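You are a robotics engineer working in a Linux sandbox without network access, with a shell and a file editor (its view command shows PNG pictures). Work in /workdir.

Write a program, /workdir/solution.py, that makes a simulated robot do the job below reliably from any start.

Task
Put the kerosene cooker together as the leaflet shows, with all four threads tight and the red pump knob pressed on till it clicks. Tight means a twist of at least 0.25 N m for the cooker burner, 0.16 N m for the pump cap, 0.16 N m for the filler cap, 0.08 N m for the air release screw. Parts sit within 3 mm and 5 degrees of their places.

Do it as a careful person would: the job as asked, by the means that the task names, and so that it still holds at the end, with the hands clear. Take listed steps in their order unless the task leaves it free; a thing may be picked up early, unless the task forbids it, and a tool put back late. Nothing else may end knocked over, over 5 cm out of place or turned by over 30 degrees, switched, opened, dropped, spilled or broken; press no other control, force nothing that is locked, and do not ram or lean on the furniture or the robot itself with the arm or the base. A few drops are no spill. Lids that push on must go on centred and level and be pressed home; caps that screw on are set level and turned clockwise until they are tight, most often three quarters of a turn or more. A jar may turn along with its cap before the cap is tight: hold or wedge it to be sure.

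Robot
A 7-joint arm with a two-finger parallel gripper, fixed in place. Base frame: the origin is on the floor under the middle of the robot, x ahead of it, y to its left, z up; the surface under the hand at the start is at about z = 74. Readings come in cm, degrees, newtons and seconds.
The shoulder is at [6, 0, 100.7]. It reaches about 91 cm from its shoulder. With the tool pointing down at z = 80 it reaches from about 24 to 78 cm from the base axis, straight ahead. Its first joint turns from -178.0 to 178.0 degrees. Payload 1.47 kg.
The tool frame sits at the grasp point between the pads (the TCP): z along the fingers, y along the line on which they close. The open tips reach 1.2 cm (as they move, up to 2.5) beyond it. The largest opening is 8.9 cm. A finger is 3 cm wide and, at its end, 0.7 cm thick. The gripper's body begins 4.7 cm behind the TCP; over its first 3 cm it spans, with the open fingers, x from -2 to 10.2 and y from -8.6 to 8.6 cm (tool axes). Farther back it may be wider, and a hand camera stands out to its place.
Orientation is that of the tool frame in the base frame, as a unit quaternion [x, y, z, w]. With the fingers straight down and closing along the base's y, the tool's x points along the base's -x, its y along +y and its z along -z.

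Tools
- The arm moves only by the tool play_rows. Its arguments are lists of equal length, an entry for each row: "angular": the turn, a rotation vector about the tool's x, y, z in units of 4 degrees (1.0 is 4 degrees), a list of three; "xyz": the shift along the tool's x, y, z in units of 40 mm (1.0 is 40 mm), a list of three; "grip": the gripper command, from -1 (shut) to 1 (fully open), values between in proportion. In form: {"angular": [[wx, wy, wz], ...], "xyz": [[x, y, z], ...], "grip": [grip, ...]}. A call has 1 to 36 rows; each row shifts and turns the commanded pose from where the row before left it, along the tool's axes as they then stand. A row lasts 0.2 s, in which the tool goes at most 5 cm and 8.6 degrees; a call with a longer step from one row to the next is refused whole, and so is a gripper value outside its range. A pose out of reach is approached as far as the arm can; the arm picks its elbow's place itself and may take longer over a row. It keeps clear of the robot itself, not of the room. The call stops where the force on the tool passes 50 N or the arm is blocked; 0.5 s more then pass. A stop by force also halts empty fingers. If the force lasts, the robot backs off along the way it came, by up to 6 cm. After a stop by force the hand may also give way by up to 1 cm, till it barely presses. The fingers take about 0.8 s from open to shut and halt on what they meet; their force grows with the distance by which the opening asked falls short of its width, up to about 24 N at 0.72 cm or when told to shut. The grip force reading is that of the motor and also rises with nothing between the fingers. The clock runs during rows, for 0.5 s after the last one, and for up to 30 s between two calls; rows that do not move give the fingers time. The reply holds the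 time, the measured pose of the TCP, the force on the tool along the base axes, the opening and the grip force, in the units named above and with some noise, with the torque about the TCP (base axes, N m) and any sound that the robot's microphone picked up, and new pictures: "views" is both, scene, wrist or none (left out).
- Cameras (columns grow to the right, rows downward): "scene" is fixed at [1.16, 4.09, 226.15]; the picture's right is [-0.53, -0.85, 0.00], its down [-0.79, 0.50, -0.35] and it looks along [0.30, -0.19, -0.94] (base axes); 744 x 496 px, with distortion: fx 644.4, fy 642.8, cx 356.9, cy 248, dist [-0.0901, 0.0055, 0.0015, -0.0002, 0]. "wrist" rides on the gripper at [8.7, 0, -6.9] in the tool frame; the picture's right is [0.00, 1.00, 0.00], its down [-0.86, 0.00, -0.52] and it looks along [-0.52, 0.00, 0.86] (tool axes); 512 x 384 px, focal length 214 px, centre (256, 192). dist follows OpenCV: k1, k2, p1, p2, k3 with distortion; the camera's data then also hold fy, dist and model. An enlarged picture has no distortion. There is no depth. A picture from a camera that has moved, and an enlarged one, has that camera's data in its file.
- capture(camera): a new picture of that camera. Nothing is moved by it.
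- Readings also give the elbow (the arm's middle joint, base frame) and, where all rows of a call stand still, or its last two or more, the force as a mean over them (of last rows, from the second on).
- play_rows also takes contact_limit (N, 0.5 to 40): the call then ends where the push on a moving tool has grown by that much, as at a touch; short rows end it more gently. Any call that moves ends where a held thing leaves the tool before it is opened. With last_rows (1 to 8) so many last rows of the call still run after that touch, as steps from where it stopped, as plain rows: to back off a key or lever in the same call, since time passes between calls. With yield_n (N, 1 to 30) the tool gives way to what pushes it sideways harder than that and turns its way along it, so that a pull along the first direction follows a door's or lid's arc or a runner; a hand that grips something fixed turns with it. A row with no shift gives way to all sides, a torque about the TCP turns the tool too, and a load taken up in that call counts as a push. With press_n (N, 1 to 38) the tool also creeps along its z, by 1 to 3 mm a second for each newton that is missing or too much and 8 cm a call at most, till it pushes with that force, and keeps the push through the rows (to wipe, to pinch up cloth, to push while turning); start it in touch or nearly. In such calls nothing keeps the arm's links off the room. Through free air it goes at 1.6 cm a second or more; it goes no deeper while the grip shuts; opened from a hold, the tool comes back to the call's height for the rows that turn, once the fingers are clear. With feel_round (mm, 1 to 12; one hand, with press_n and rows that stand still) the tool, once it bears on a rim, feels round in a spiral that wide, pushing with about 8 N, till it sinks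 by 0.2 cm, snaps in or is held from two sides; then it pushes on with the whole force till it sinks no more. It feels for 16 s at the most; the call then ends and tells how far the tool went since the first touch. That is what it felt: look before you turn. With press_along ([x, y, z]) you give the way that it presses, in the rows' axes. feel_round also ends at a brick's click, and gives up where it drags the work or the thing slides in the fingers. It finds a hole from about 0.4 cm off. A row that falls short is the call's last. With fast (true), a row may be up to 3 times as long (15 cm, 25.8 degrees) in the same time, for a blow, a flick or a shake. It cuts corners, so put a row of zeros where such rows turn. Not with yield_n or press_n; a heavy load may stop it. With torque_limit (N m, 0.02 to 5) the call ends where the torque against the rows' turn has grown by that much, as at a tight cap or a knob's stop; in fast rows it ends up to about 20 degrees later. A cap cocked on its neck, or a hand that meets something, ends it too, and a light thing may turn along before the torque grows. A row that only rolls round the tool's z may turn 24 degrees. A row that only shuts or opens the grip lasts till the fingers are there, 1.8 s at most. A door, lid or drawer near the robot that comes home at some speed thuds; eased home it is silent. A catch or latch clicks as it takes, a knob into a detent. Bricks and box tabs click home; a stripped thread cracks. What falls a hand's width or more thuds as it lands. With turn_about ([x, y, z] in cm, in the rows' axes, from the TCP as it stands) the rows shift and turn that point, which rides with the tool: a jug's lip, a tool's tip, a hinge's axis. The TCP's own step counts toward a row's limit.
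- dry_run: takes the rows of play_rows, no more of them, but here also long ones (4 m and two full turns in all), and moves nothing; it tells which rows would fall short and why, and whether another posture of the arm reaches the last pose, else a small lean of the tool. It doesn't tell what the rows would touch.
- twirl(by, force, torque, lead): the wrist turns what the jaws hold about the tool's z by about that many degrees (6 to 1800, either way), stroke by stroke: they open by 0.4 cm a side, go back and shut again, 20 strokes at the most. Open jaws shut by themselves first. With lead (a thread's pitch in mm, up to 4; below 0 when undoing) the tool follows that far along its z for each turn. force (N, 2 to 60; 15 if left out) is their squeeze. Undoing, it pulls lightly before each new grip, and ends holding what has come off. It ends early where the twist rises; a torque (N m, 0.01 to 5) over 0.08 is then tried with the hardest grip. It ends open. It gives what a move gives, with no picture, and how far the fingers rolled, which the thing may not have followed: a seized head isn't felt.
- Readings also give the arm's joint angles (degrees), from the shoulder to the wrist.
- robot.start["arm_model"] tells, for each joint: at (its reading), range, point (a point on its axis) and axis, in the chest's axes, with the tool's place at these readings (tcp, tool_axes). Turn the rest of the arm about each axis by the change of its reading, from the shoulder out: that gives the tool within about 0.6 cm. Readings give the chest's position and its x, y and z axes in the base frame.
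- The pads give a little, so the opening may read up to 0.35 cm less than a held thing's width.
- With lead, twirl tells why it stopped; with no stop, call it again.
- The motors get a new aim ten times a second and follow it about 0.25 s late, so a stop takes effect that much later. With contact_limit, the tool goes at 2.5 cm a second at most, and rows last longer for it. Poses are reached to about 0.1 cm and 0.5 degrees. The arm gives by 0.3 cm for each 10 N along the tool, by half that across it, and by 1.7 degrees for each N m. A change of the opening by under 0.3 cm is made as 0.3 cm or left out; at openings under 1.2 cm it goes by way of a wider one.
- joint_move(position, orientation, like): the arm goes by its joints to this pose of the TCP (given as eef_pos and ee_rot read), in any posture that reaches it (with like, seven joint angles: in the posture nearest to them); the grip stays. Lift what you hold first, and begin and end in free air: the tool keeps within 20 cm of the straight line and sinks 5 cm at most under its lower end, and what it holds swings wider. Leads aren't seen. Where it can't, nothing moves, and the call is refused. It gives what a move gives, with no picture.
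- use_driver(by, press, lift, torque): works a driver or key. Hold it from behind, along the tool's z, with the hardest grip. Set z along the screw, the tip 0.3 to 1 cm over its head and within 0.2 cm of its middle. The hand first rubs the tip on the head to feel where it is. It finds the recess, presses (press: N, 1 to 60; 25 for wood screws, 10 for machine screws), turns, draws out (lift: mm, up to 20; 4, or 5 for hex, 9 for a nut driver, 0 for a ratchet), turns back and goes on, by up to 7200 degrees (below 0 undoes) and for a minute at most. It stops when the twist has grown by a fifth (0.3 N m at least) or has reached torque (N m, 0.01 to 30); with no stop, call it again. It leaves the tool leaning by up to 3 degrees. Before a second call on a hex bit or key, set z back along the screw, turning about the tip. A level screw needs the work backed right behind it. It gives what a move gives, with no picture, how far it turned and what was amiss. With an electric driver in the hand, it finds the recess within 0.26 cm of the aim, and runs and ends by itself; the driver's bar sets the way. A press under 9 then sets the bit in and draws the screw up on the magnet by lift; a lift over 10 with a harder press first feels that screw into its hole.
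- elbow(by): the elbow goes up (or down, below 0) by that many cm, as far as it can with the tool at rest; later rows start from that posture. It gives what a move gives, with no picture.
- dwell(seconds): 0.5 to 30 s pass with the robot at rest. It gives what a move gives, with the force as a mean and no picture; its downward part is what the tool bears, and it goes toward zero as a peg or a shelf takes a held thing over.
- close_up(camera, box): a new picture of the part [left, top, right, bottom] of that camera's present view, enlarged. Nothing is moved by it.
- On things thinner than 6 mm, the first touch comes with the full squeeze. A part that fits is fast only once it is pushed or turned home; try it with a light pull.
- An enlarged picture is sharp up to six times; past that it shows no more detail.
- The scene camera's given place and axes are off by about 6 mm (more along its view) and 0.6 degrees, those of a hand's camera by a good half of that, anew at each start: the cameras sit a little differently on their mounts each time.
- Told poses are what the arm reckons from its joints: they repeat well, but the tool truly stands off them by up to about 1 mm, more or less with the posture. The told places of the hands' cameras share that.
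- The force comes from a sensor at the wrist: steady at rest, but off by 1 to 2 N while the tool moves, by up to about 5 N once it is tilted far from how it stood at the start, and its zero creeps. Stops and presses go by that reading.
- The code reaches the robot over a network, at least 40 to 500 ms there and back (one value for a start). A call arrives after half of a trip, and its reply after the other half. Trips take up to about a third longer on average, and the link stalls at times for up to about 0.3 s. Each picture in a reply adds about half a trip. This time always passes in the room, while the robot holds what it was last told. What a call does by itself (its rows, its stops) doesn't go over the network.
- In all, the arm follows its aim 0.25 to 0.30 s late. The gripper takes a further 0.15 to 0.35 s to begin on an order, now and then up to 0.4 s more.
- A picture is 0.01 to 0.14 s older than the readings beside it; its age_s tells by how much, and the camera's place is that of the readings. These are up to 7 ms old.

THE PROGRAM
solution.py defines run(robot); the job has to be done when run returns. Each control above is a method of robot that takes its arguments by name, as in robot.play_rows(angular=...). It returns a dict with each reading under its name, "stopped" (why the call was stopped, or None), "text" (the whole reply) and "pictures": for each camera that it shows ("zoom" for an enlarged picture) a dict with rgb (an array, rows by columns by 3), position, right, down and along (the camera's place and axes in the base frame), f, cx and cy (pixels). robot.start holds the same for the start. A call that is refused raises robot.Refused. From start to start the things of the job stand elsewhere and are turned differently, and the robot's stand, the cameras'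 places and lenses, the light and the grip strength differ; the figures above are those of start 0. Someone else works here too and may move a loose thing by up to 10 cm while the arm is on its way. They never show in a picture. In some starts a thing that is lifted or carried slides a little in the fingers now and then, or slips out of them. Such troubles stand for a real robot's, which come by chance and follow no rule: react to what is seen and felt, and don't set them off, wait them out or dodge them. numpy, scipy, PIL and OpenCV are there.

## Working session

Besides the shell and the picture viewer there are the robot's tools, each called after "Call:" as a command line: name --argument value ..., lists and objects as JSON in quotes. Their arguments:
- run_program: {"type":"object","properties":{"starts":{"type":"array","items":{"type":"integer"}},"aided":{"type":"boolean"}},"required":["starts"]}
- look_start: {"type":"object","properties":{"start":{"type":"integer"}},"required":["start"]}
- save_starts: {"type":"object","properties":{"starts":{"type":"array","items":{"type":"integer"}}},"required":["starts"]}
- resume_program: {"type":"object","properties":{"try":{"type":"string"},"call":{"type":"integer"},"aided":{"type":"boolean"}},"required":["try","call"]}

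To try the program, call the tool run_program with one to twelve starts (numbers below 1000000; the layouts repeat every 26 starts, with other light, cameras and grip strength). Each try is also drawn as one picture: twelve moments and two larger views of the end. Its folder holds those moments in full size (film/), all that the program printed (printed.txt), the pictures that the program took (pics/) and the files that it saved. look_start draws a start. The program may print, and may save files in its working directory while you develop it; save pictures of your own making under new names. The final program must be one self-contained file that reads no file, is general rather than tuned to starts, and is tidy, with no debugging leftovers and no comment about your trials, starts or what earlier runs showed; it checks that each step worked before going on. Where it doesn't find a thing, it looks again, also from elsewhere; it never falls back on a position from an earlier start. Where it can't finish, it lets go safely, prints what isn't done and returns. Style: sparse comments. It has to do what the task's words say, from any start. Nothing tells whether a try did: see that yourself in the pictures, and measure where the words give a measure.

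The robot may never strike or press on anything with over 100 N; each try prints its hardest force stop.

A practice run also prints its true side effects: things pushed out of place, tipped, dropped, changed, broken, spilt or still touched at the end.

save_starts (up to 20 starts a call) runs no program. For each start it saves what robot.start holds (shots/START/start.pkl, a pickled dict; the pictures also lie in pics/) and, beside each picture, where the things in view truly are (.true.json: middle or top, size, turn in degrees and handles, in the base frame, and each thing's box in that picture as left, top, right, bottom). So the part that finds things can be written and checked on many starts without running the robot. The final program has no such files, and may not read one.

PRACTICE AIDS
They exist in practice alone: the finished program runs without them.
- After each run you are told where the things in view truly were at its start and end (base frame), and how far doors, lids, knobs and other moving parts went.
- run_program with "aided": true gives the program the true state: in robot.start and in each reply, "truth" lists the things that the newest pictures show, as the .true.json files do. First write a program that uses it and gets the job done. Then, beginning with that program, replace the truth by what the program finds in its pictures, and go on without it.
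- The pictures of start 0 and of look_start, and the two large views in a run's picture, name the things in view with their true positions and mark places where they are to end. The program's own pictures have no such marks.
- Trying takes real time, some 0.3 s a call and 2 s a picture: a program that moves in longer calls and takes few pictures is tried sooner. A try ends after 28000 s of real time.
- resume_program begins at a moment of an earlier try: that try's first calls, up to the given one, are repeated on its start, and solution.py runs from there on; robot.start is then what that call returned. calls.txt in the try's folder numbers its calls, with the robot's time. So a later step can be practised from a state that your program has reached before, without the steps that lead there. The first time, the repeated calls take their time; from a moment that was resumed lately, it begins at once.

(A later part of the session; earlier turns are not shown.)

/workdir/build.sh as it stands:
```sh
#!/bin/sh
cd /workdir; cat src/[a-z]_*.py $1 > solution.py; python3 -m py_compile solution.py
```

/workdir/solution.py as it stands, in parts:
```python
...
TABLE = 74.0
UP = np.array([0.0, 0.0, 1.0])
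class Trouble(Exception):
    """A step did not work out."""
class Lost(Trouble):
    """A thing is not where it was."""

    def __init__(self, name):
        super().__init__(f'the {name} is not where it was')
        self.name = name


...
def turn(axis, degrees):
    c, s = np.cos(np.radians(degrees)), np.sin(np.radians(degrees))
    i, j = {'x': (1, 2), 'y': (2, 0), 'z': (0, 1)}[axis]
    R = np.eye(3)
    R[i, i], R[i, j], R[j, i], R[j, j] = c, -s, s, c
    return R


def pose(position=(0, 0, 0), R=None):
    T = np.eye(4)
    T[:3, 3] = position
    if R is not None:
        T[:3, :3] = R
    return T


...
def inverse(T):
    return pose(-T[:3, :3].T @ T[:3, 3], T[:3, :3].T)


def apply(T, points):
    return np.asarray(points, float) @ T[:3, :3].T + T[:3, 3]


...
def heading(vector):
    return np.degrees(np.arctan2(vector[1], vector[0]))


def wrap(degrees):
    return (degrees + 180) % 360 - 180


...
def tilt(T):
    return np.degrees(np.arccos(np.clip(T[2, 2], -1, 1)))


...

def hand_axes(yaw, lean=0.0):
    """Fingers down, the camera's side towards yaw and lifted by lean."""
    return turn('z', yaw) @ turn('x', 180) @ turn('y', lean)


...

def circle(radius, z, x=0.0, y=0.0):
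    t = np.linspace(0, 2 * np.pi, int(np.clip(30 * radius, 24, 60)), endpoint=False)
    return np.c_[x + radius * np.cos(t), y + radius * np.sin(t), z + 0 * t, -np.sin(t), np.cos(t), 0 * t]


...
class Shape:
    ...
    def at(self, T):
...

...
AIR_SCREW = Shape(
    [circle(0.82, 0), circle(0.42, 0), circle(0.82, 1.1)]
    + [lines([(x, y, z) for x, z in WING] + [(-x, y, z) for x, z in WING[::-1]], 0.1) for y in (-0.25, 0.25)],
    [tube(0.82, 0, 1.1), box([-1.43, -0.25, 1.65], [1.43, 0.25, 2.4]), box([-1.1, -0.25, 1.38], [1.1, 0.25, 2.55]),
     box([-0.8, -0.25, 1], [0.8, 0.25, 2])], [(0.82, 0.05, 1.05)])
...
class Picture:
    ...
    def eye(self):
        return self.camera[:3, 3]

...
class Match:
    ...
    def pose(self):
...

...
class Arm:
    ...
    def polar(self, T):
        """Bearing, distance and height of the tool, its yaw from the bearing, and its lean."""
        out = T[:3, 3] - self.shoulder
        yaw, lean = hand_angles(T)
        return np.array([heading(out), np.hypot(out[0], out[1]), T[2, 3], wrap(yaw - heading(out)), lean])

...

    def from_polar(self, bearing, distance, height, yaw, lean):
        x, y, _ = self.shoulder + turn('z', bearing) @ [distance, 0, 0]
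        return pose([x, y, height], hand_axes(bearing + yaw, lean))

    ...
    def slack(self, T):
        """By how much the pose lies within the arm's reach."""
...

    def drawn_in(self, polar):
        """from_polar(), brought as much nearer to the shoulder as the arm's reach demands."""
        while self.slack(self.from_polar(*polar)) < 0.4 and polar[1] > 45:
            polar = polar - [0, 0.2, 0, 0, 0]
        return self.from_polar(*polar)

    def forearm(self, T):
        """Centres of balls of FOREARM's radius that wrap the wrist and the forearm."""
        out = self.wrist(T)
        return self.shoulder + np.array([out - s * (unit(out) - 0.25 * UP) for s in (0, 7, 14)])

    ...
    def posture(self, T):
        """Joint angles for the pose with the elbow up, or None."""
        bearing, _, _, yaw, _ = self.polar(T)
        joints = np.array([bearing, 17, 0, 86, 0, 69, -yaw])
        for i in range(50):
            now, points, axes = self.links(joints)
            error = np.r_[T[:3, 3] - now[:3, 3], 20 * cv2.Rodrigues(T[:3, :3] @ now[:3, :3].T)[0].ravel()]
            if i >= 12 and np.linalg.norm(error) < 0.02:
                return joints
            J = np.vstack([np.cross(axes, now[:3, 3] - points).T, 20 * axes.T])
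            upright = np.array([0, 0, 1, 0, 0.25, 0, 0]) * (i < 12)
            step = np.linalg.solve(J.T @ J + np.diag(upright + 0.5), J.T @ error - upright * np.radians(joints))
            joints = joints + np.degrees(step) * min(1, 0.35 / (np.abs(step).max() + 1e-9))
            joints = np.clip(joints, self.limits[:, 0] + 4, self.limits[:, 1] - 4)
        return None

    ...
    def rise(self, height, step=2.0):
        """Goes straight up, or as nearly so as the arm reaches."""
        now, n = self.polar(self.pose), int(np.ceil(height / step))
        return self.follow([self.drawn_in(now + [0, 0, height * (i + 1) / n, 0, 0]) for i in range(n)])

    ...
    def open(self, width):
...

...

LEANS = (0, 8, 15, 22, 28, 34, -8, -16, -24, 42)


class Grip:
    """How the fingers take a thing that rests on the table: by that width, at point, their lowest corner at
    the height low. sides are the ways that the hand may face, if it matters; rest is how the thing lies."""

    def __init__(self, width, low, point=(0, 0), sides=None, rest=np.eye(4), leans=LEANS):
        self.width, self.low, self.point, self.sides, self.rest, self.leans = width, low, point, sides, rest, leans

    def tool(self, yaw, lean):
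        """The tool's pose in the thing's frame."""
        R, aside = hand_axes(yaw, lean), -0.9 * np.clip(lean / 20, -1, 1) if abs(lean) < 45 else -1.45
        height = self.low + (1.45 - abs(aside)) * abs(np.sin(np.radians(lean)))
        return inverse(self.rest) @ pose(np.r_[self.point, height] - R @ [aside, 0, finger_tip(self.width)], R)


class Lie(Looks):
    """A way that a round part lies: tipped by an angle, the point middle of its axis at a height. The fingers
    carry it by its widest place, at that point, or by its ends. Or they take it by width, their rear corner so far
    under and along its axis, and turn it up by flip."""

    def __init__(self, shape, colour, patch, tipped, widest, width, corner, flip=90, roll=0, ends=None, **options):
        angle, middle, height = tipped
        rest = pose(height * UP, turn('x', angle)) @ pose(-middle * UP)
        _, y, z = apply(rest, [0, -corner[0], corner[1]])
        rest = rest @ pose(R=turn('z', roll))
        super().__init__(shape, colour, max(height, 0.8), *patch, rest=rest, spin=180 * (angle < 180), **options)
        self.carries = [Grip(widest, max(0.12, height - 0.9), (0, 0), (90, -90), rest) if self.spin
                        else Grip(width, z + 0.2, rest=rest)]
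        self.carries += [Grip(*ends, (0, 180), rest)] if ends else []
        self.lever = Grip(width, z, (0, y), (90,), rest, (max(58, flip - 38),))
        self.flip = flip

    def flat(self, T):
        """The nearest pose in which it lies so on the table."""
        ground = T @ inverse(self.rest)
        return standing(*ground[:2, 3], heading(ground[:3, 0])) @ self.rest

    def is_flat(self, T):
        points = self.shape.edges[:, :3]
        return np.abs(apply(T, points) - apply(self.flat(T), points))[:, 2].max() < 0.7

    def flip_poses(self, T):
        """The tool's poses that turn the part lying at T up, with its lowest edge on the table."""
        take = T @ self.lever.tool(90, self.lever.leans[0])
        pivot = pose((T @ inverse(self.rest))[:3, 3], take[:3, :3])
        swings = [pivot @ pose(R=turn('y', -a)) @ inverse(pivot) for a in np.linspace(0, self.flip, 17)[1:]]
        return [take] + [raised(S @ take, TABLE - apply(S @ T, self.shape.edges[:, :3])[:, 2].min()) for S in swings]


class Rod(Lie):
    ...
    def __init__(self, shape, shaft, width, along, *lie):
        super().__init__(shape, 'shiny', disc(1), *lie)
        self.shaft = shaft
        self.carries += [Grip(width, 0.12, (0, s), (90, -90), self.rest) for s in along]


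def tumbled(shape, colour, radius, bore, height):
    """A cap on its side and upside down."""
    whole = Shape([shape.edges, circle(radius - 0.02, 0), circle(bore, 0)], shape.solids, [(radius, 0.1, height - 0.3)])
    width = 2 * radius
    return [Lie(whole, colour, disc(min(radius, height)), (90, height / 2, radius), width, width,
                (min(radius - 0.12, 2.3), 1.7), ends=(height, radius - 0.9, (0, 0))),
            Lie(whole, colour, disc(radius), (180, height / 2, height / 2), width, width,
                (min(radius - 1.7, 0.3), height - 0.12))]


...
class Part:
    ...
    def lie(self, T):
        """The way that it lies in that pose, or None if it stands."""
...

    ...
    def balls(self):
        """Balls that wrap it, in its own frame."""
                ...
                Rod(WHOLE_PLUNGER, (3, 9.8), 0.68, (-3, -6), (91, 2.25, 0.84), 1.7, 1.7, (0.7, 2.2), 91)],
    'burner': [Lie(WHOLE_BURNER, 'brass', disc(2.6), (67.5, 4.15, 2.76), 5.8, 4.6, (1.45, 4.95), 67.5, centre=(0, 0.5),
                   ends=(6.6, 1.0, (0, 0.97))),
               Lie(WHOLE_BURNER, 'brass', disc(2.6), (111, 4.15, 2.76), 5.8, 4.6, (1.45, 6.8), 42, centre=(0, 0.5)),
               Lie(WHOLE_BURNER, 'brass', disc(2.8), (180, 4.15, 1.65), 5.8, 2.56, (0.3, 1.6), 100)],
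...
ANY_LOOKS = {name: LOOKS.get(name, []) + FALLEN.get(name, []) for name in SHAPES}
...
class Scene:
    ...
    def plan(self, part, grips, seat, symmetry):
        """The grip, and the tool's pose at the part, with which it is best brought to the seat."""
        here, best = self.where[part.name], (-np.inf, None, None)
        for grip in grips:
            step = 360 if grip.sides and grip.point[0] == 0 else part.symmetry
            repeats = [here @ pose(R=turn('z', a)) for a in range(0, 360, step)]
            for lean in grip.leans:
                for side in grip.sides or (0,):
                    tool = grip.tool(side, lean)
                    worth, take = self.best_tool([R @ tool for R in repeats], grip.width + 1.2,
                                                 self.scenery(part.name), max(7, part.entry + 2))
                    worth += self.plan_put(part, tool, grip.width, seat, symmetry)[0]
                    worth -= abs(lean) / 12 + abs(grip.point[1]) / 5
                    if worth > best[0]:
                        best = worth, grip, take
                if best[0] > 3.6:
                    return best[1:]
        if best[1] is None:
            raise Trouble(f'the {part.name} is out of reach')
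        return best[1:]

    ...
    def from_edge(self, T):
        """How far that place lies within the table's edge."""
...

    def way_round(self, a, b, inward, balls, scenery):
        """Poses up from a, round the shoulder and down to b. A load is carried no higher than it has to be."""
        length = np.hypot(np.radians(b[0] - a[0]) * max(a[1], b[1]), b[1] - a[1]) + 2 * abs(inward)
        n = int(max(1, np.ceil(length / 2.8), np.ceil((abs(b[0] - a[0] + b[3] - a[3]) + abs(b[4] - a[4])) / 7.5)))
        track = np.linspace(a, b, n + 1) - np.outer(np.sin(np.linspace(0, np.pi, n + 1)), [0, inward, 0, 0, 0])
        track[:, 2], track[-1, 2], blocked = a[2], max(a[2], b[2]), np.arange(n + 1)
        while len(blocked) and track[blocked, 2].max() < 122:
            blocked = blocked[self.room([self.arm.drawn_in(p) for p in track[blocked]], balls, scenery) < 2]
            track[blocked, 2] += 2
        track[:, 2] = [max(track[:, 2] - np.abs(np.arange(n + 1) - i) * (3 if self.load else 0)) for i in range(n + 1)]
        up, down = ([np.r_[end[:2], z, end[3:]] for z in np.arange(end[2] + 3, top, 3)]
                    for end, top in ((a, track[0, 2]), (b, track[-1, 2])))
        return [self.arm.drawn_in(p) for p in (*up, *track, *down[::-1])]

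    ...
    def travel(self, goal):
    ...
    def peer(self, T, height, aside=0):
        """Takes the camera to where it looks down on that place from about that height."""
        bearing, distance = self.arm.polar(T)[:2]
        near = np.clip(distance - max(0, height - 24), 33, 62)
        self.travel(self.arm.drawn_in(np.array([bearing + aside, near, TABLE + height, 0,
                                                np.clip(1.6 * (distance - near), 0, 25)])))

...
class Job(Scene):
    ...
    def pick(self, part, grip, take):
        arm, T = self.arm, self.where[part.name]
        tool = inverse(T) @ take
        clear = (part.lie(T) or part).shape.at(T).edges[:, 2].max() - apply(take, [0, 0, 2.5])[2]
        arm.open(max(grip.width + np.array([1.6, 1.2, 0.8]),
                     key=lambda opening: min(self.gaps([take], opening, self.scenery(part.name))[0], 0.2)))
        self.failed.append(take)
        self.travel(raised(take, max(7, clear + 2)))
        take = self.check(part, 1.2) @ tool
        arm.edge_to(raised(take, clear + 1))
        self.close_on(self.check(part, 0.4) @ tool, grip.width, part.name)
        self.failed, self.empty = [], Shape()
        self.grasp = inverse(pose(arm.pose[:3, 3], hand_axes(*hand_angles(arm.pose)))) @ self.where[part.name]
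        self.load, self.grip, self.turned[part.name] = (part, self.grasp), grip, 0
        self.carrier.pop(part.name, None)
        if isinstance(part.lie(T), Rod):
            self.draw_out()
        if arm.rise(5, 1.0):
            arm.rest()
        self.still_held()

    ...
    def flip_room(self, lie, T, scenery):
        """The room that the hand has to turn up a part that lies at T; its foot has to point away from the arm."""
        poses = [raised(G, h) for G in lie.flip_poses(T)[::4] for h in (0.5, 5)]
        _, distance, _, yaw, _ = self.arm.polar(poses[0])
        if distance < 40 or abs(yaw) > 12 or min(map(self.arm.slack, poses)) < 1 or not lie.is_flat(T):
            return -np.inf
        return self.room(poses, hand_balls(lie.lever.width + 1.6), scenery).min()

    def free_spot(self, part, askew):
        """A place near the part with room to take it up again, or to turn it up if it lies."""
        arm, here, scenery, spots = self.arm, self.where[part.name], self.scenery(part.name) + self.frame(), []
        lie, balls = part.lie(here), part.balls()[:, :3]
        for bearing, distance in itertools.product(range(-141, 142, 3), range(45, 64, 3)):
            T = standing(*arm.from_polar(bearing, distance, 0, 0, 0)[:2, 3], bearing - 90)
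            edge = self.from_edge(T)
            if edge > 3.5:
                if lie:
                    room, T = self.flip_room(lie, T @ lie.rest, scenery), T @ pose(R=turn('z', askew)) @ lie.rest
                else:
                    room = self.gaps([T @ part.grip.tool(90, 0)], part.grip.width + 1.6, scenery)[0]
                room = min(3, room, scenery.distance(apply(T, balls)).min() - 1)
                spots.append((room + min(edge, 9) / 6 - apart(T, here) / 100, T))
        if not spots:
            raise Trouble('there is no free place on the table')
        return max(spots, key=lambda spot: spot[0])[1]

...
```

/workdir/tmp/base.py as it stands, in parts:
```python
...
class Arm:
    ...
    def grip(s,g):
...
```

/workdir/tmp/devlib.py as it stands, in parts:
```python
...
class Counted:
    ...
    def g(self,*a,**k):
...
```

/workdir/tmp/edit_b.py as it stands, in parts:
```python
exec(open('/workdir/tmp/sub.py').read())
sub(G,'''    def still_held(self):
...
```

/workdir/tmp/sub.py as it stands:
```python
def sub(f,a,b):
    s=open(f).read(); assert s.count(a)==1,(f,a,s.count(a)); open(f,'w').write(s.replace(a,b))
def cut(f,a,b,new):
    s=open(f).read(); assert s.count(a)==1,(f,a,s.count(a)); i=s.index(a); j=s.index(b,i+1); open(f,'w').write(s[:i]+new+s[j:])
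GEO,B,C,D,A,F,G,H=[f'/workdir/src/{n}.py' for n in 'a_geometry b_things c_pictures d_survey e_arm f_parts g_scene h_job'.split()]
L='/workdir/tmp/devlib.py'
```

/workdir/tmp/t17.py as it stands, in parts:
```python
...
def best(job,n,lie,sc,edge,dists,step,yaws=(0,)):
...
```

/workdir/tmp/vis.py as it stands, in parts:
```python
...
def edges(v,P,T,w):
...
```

View /workdir/tmp/m.png

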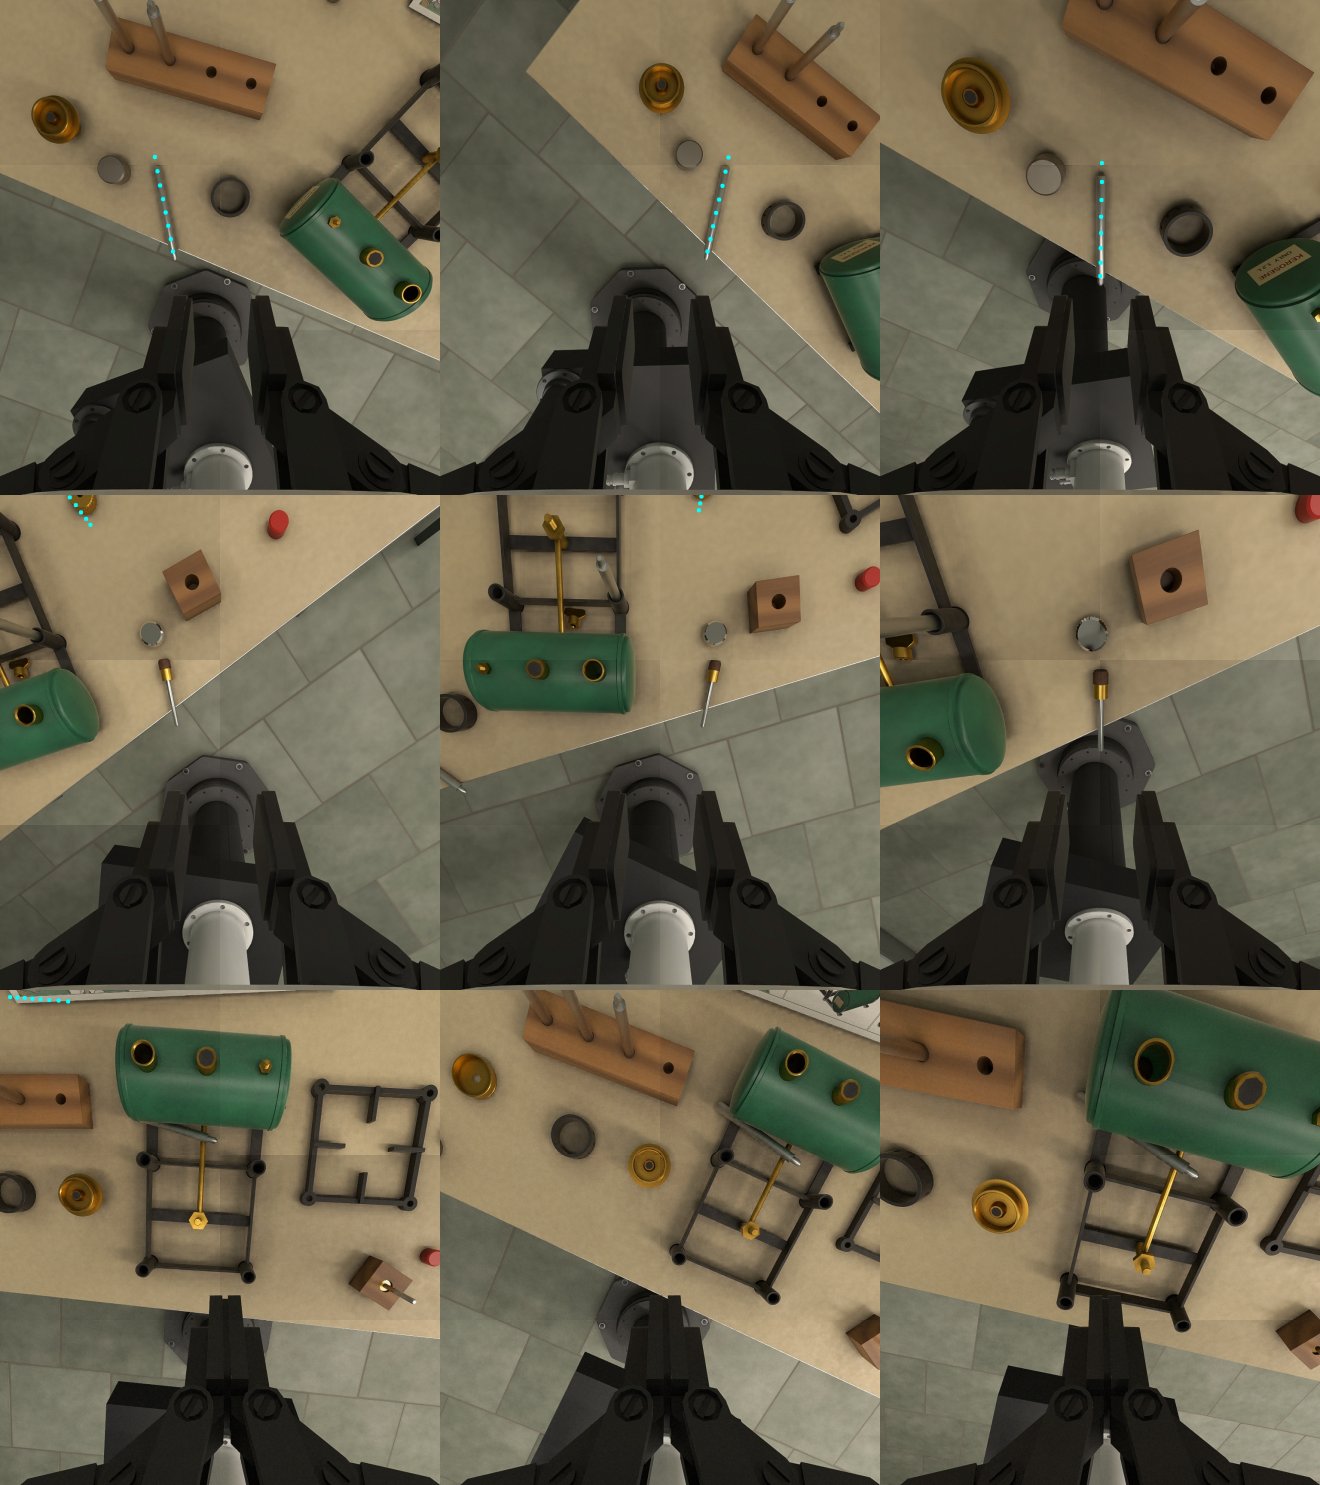

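```bash
cd /workdir && cp -r src tmp/src_051 && cat > tmp/edit_c.py <<'EOF'
exec(open('/workdir/tmp/sub.py').read())
sub(GEO,'''    def __init__(self, name):
        super().__init__(f'the {name} is not where it was')
''','''    def __init__(self, name, how='is not where it was'):
        super().__init__(f'the {name} {how}')
''')
cut(GEO,'def hand_axes(','def circle(','''def hand_axes(yaw, lean=0.0, sway=0.0):
    """Fingers down, the camera's side towards yaw and lifted by lean, the whole tipped sideways by sway."""
    return turn('z', yaw) @ turn('x', 180 + sway) @ turn('y', lean)


def hand_angles(T):
    yaw, sway = heading(T[:3, 1]) + 90, -np.degrees(np.arcsin(np.clip(T[2, 1], -1, 1)))
    z = turn('x', -sway) @ turn('z', -yaw) @ T[:3, 2]
    return yaw, np.degrees(np.arctan2(z[0], -z[2])), sway


''')
sub(A,'''its yaw from the bearing, and its lean."""
        out = T[:3, 3] - self.shoulder
        yaw, lean = hand_angles(T)
        return np.array([heading(out), np.hypot(out[0], out[1]), T[2, 3], wrap(yaw - heading(out)), lean])''','''its yaw from the bearing, its lean and sway."""
        out = T[:3, 3] - self.shoulder
        yaw, lean, sway = hand_angles(T)
        return np.array([heading(out), np.hypot(out[0], out[1]), T[2, 3], wrap(yaw - heading(out)), lean, sway])''')
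sub(A,'height, yaw, lean):','height, yaw, lean, sway=0.0):')
sub(A,'hand_axes(bearing + yaw, lean))','hand_axes(bearing + yaw, lean, sway))')
cut(A,'    def drawn_in(','    def forearm(','''    def drawn_in(self, bearing, distance, *rest):
        """from_polar(), brought as much nearer to the shoulder as the arm's reach demands."""
        while self.slack(self.from_polar(bearing, distance, *rest)) < 0.4 and distance > 45:
            distance -= 0.2
        return self.from_polar(bearing, distance, *rest)

''')
sub(A,'bearing, _, _, yaw, _ = self.polar(T)','bearing, _, _, yaw = self.polar(T)[:4]')
sub(A,'self.drawn_in(now + [0, 0, height * (i + 1) / n, 0, 0])','self.drawn_in(*now + [0, 0, height * (i + 1) / n, 0, 0, 0])')
sub(G,'''        n = int(max(1, np.ceil(length / 2.8), np.ceil((abs(b[0] - a[0] + b[3] - a[3]) + abs(b[4] - a[4])) / 7.5)))''',
'''        n = int(np.ceil(max(1, length / 2.8, (abs(b[0] - a[0] + b[3] - a[3]) + np.abs(b - a)[4:].sum()) / 7.5)))''')
sub(G,'[0, inward, 0, 0, 0])','[0, inward, 0, 0, 0, 0])')
sub(G,'self.arm.drawn_in(p) for p in track','self.arm.drawn_in(*p) for p in track')
sub(G,'self.arm.drawn_in(p) for p in (*up','self.arm.drawn_in(*p) for p in (*up')
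sub(G,'''        self.travel(self.arm.drawn_in(np.array([bearing + aside, near, TABLE + height, 0,
                                                np.clip(1.6 * (distance - near), 0, 25)])))''',
'''        self.travel(self.arm.drawn_in(bearing + aside, near, TABLE + height, 0, np.clip(1.6 * (distance - near), 0, 25)))''')
sub(G,'''for R in repeats], grip.width + 1.2,''','''for R in repeats], grip.width + min(grip.play, 1.2),''')
sub(G,'''                    worth -= abs(lean) / 12 + abs(grip.point[1]) / 5
''','''                    worth -= abs(lean) / 12 + abs(grip.point[1]) / 5 + 2 * (PLAY - grip.play)
''')
sub(G,'''            raise Trouble(f'the {part.name} is out of reach')
        return best[1:]''','''            self.empty += part.shape.at(here)
            raise Lost(part.name, 'seems to be out of reach')
        return best[1:]''')
sub(H,'_, distance, _, yaw, _ = self.arm.polar(poses[0])','_, distance, _, yaw = self.arm.polar(poses[0])[:4]')
sub(H,'''grip.width + np.array([1.6, 1.2, 0.8]),''','''grip.width + np.linspace(grip.play, 0.8, 3),''')
sub(H,'''        self.grasp = inverse(pose(arm.pose[:3, 3], hand_axes(*hand_angles(arm.pose)))) @ self.where[part.name]
''','''        square = hand_axes(*hand_angles(arm.pose)[:2], hand_angles(take)[2])
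        self.grasp = inverse(pose(arm.pose[:3, 3], square)) @ self.where[part.name]
''')
sub(H,'''            edge = self.from_edge(T)
            if edge > 3.5:''','''            edge = min(self.from_edge(T), self.from_edge(T @ top) + 1)
            if edge > 3.5:''')
sub(H,'''        lie, balls = part.lie(here), part.balls()[:, :3]
''','''        lie, balls = part.lie(here), part.balls()[:, :3]
        top = (lie.rest if lie else np.eye(4)) @ pose(part.height * UP)
''')
cut(F,'LEANS = (','    def tool(','''LEANS = (0, 8, 15, 22, 28, 34, -8, -16, -24, 42)
PLAY = 1.6


class Grip:
    """How the fingers take a thing that rests on the table: by that width, opened by play more, at point, their
    lowest corner at the height low. sides are the ways that the hand may face, if it matters; rest is how the thing
    lies."""

    def __init__(self, width, low, point=(0, 0), sides=None, rest=np.eye(4), leans=LEANS, play=PLAY):
        self.width, self.low, self.point, self.sides, self.rest = width, low, point, sides, rest
        self.leans, self.play = leans, play

''')
cut(F,'class Lie(','    def flat(','''class Lie(Looks):
    """A way that a round part lies: tipped by an angle, the point middle of its axis at a height. The fingers
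    carry it by its widest place, at that point, or by its ends. Or they take it by width, their rear corner so far
    under and along its axis, and turn it up by flip."""

    def __init__(self, shape, colour, patch, tipped, widest, width, corner, flip=90, roll=0, **options):
        angle, middle, height = tipped
        rest = pose(height * UP, turn('x', angle)) @ pose(-middle * UP)
        _, y, z = apply(rest, [0, -corner[0], corner[1]])
        rest = rest @ pose(R=turn('z', roll))
        super().__init__(shape, colour, max(height, 0.8), *patch, rest=rest, spin=180 * (angle < 180), **options)
        self.carries = self.across(widest, height) + self.by_ends() if self.spin else [Grip(width, z + 0.2, rest=rest)]
        self.lever = Grip(width, z, (0, y), (90,), rest, (max(58, flip - 38),))
        self.flip = flip

    def across(self, width, height, along=0):
        """Grips across its axis: from above, and swayed round it as far as the table lets the lower finger."""
        reach = width / 2 + 1.1
        sway = min(np.arcsin((height - 0.15) / reach), np.radians(25))
        low = height - min((height - reach * np.sin(sway)) / np.cos(sway), 0.9)
        swayed = [Grip(width, low, (0, along), (90, -90), self.rest @ pose(R=turn('z', a)), LEANS[:4], 0.8)
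                  for a in np.degrees([sway, -sway]) if self.shape is not AIR_SCREW]
        return [Grip(width, max(0.12, height - 0.9), (0, along), (90, -90), self.rest)] + swayed

    def by_ends(self):
        _, y, z = apply(self.rest, self.shape.edges[:, :3]).T
        low = max(0.12, min(z[y < y.min() + 0.1].mean(), z[y > y.max() - 0.1].mean()) - 0.6)
        return [Grip(np.ptp(y), low, (0, (y.min() + y.max()) / 2), (0, 180), self.rest)] if np.ptp(y) < 7 else []

''')
sub(F,'''        self.carries += [Grip(width, 0.12, (0, s), (90, -90), self.rest) for s in along]
''','''        for place in along:
            self.carries += self.across(width, apply(self.rest, shaft[1] * UP)[2], place)
''')
sub(F,', ends=(height, radius - 0.9, (0, 0)))',')')
sub(F,''', centre=(0, 0.5),
                   ends=(6.6, 1.0, (0, 0.97))),''',', centre=(0, 0.5)),')
EOF
python3 tmp/edit_c.py; ./build.sh; awk 'length>120{print FILENAME": "FNR}' src/*.py; grep -n 'hand_angles\|polar(' src/*.py | grep -v 'def ' | cut -c1-150 | head -50; python3 - <<'EOF'
exec(open('/workdir/solution.py').read())
for n in ('leg 1','plunger','burner','air screw','filler cap','wind ring'):
    for l in ANY_LOOKS[n]:
        if isinstance(l,Lie): print(n,round(tilt(l.rest)),[(round(g.width,2),round(g.low,2),np.round(g.point,2).tolist(),round(hand_angles(l.rest@g.tool((g.sides or [0])[0],0))[2])) for g in l.carries][:7])
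print(hand_angles(pose(R=hand_axes(33,20,-15))))
EOF
```

```text
src/g_scene.py: 169
src/e_arm.py:41:        yaw, lean, sway = hand_angles(T)
src/e_arm.py:45:        """polar() of the tool now, its yaw counted the way that the last joint is wound."""
src/e_arm.py:46:        now = self.polar(self.pose)
src/e_arm.py:65:        """from_polar(), brought as much nearer to the shoulder as the arm's reach demands."""
src/e_arm.py:66:        while self.slack(self.from_polar(bearing, distance, *rest)) < 0.4 and distance > 45:
src/e_arm.py:68:        return self.from_polar(bearing, distance, *rest)
src/e_arm.py:86:        bearing, _, _, yaw = self.polar(T)[:4]
src/e_arm.py:133:        now, n = self.polar(self.pose), int(np.ceil(height / step))
src/g_scene.py:66:        rated = [(min(arm.slack(T), arm.slack(raised(T, lift))), abs(arm.polar(T)[3]), T) for T in tools]
src/g_scene.py:138:        way = max((self.way_round(arm.present(), arm.polar(goal), inward, balls, scenery) for inward in (0, 8, 16)),
src/g_scene.py:167:        bearing, distance = self.arm.polar(T)[:2]
src/g_scene.py:178:                self.travel(self.arm.from_polar(bearing, distance, height, 0, lean))
src/g_scene.py:221:        bearing, distance = arm.polar(body @ pose([5, 0, 0]))[:2]
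src/g_scene.py:223:            self.travel(arm.from_polar(bearing + aside, np.clip(distance, 35, 60), TABLE + 31, yaw, 0))
src/h_job.py:26:        bearing, far = max((arm.polar(body @ pose([*s, 0]))[:2] for s in (VALVE, PUMP)), key=lambda p: p[1])
src/h_job.py:92:        square = hand_axes(*hand_angles(arm.pose)[:2], hand_angles(take)[2])
src/h_job.py:121:        pad = pose(apply(arm.pose, [0, 0, finger_tip(arm.opening) - 0.7]), turn('z', hand_angles(arm.pose)[0]))
src/h_job.py:153:        lowest, ahead, rated = np.clip(2.2 + 1.6 * part.radius, 4.5, 7), turn('z', hand_angles(put)[0])[:, 0], []
src/h_job.py:250:        first = (heading(T[:3, 0]) - arm.polar(T)[0] + 30) % 180 - 30 if thread.grip else half
src/h_job.py:251:        level = pose(T[:3, 3]) @ grip.tool(hand_angles(arm.pose)[0], 0)
src/h_job.py:269:                self.where[part.name] = pose(raised(T, -thread.depth)[:3, 3], turn('z', hand_angles(arm.pose)[0]))
src/h_job.py:316:        _, distance, _, yaw = self.arm.polar(poses[0])[:4]
src/h_job.py:327:            T = standing(*arm.from_polar(bearing, distance, 0, 0, 0)[:2, 3], bearing - 90)
src/h_job.py:356:        lie, askew = part.lie(here), wrap(heading(-here[:3, 2]) - self.arm.polar(here)[0])
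src/h_job.py:383:        self.travel(self.arm.from_polar(*self.arm.polar(raised(take, 9))[:4], 0))
src/h_job.py:414:        spot = standing(middle[0], middle[1], self.arm.polar(pose(middle))[0] - 90)
leg 1 90 [(1.2, 0.12, [0, 0], 0), (1.2, np.float64(0.44), [0, 0], 15), (1.2, np.float64(0.44), [0, 0], -15), (1.2, 0.12, [0, 3], 0), (1.2, np.float64(0.44), [0, 3], 15), (1.2, np.float64(0.44), [0, 3], -15), (1.2, 0.12, [0, -3], 0)]
plunger 91 [(1.7, 0.12, [0, 0], 0), (1.7, np.float64(0.68), [0, 0], 21), (1.7, np.float64(0.68), [0, 0], -21), (np.float64(3.07), np.float64(0.23), [0.0, 0.72], 0), (0.68, 0.12, [0, -3], 0), (0.68, np.float64(0.55), [0, -3], 23), (0.68, np.float64(0.55), [0, -3], -23)]
burner 68 [(5.8, 1.86, [0, 0], 0), (5.8, 1.86, [0, 0], 23), (5.8, 1.86, [0, 0], -23), (np.float64(6.71), np.float64(0.83), [0.0, 0.97], 0)]
burner 111 [(5.8, 1.86, [0, 0], 0), (5.8, 1.86, [0, 0], 23), (5.8, 1.86, [0, 0], -23), (np.float64(6.68), np.float64(2.54), [0.0, 0.99], 0)]
burner 180 [(2.56, np.float64(4.4), [0, 0], 0)]
air screw 112 [(2.96, 0.12, [0, 0], 0), (np.float64(2.79), 0.12, [0.0, 0.81], 0)]
air screw 90 [(2.96, 0.12, [0, 0], 0), (np.float64(2.58), np.float64(0.23), [0.0, 0.76], 0)]
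air screw 69 [(1.64, 0.12, [0, 0], 0), (np.float64(3.11), 0.12, [0.0, -0.75], 0)]
filler cap 90 [(3.2, 0.7, [0, 0], 0), (3.2, np.float64(1.09), [0, 0], 25), (3.2, np.float64(1.09), [0, 0], -25), (np.float64(1.6), np.float64(1.0), [0.0, 0.0], 0)]
filler cap 180 [(3.2, np.float64(0.32), [0, 0], 0)]
wind ring 90 [(5.56, 1.88, [0, 0], 0), (5.56, 1.88, [0, 0], 25), (5.56, 1.88, [0, 0], -25), (np.float64(2.6), np.float64(2.18), [0.0, 0.0], 0)]
(np.float64(32.99999999999999), np.float64(20.0), np.float64(-15.000000000000014))
```

```bash
cd /workdir && wc -l src/*.py solution.py && cat build.sh
```

```text
   209 src/a_geometry.py
    61 src/b_things.py
   231 src/c_pictures.py
   170 src/d_survey.py
   207 src/e_arm.py
   189 src/f_parts.py
   239 src/g_scene.py
   546 src/h_job.py
  1852 solution.py
  3704 total
#!/bin/sh
cd /workdir; cat src/[a-z]_*.py $1 > solution.py; python3 -m py_compile solution.py
```

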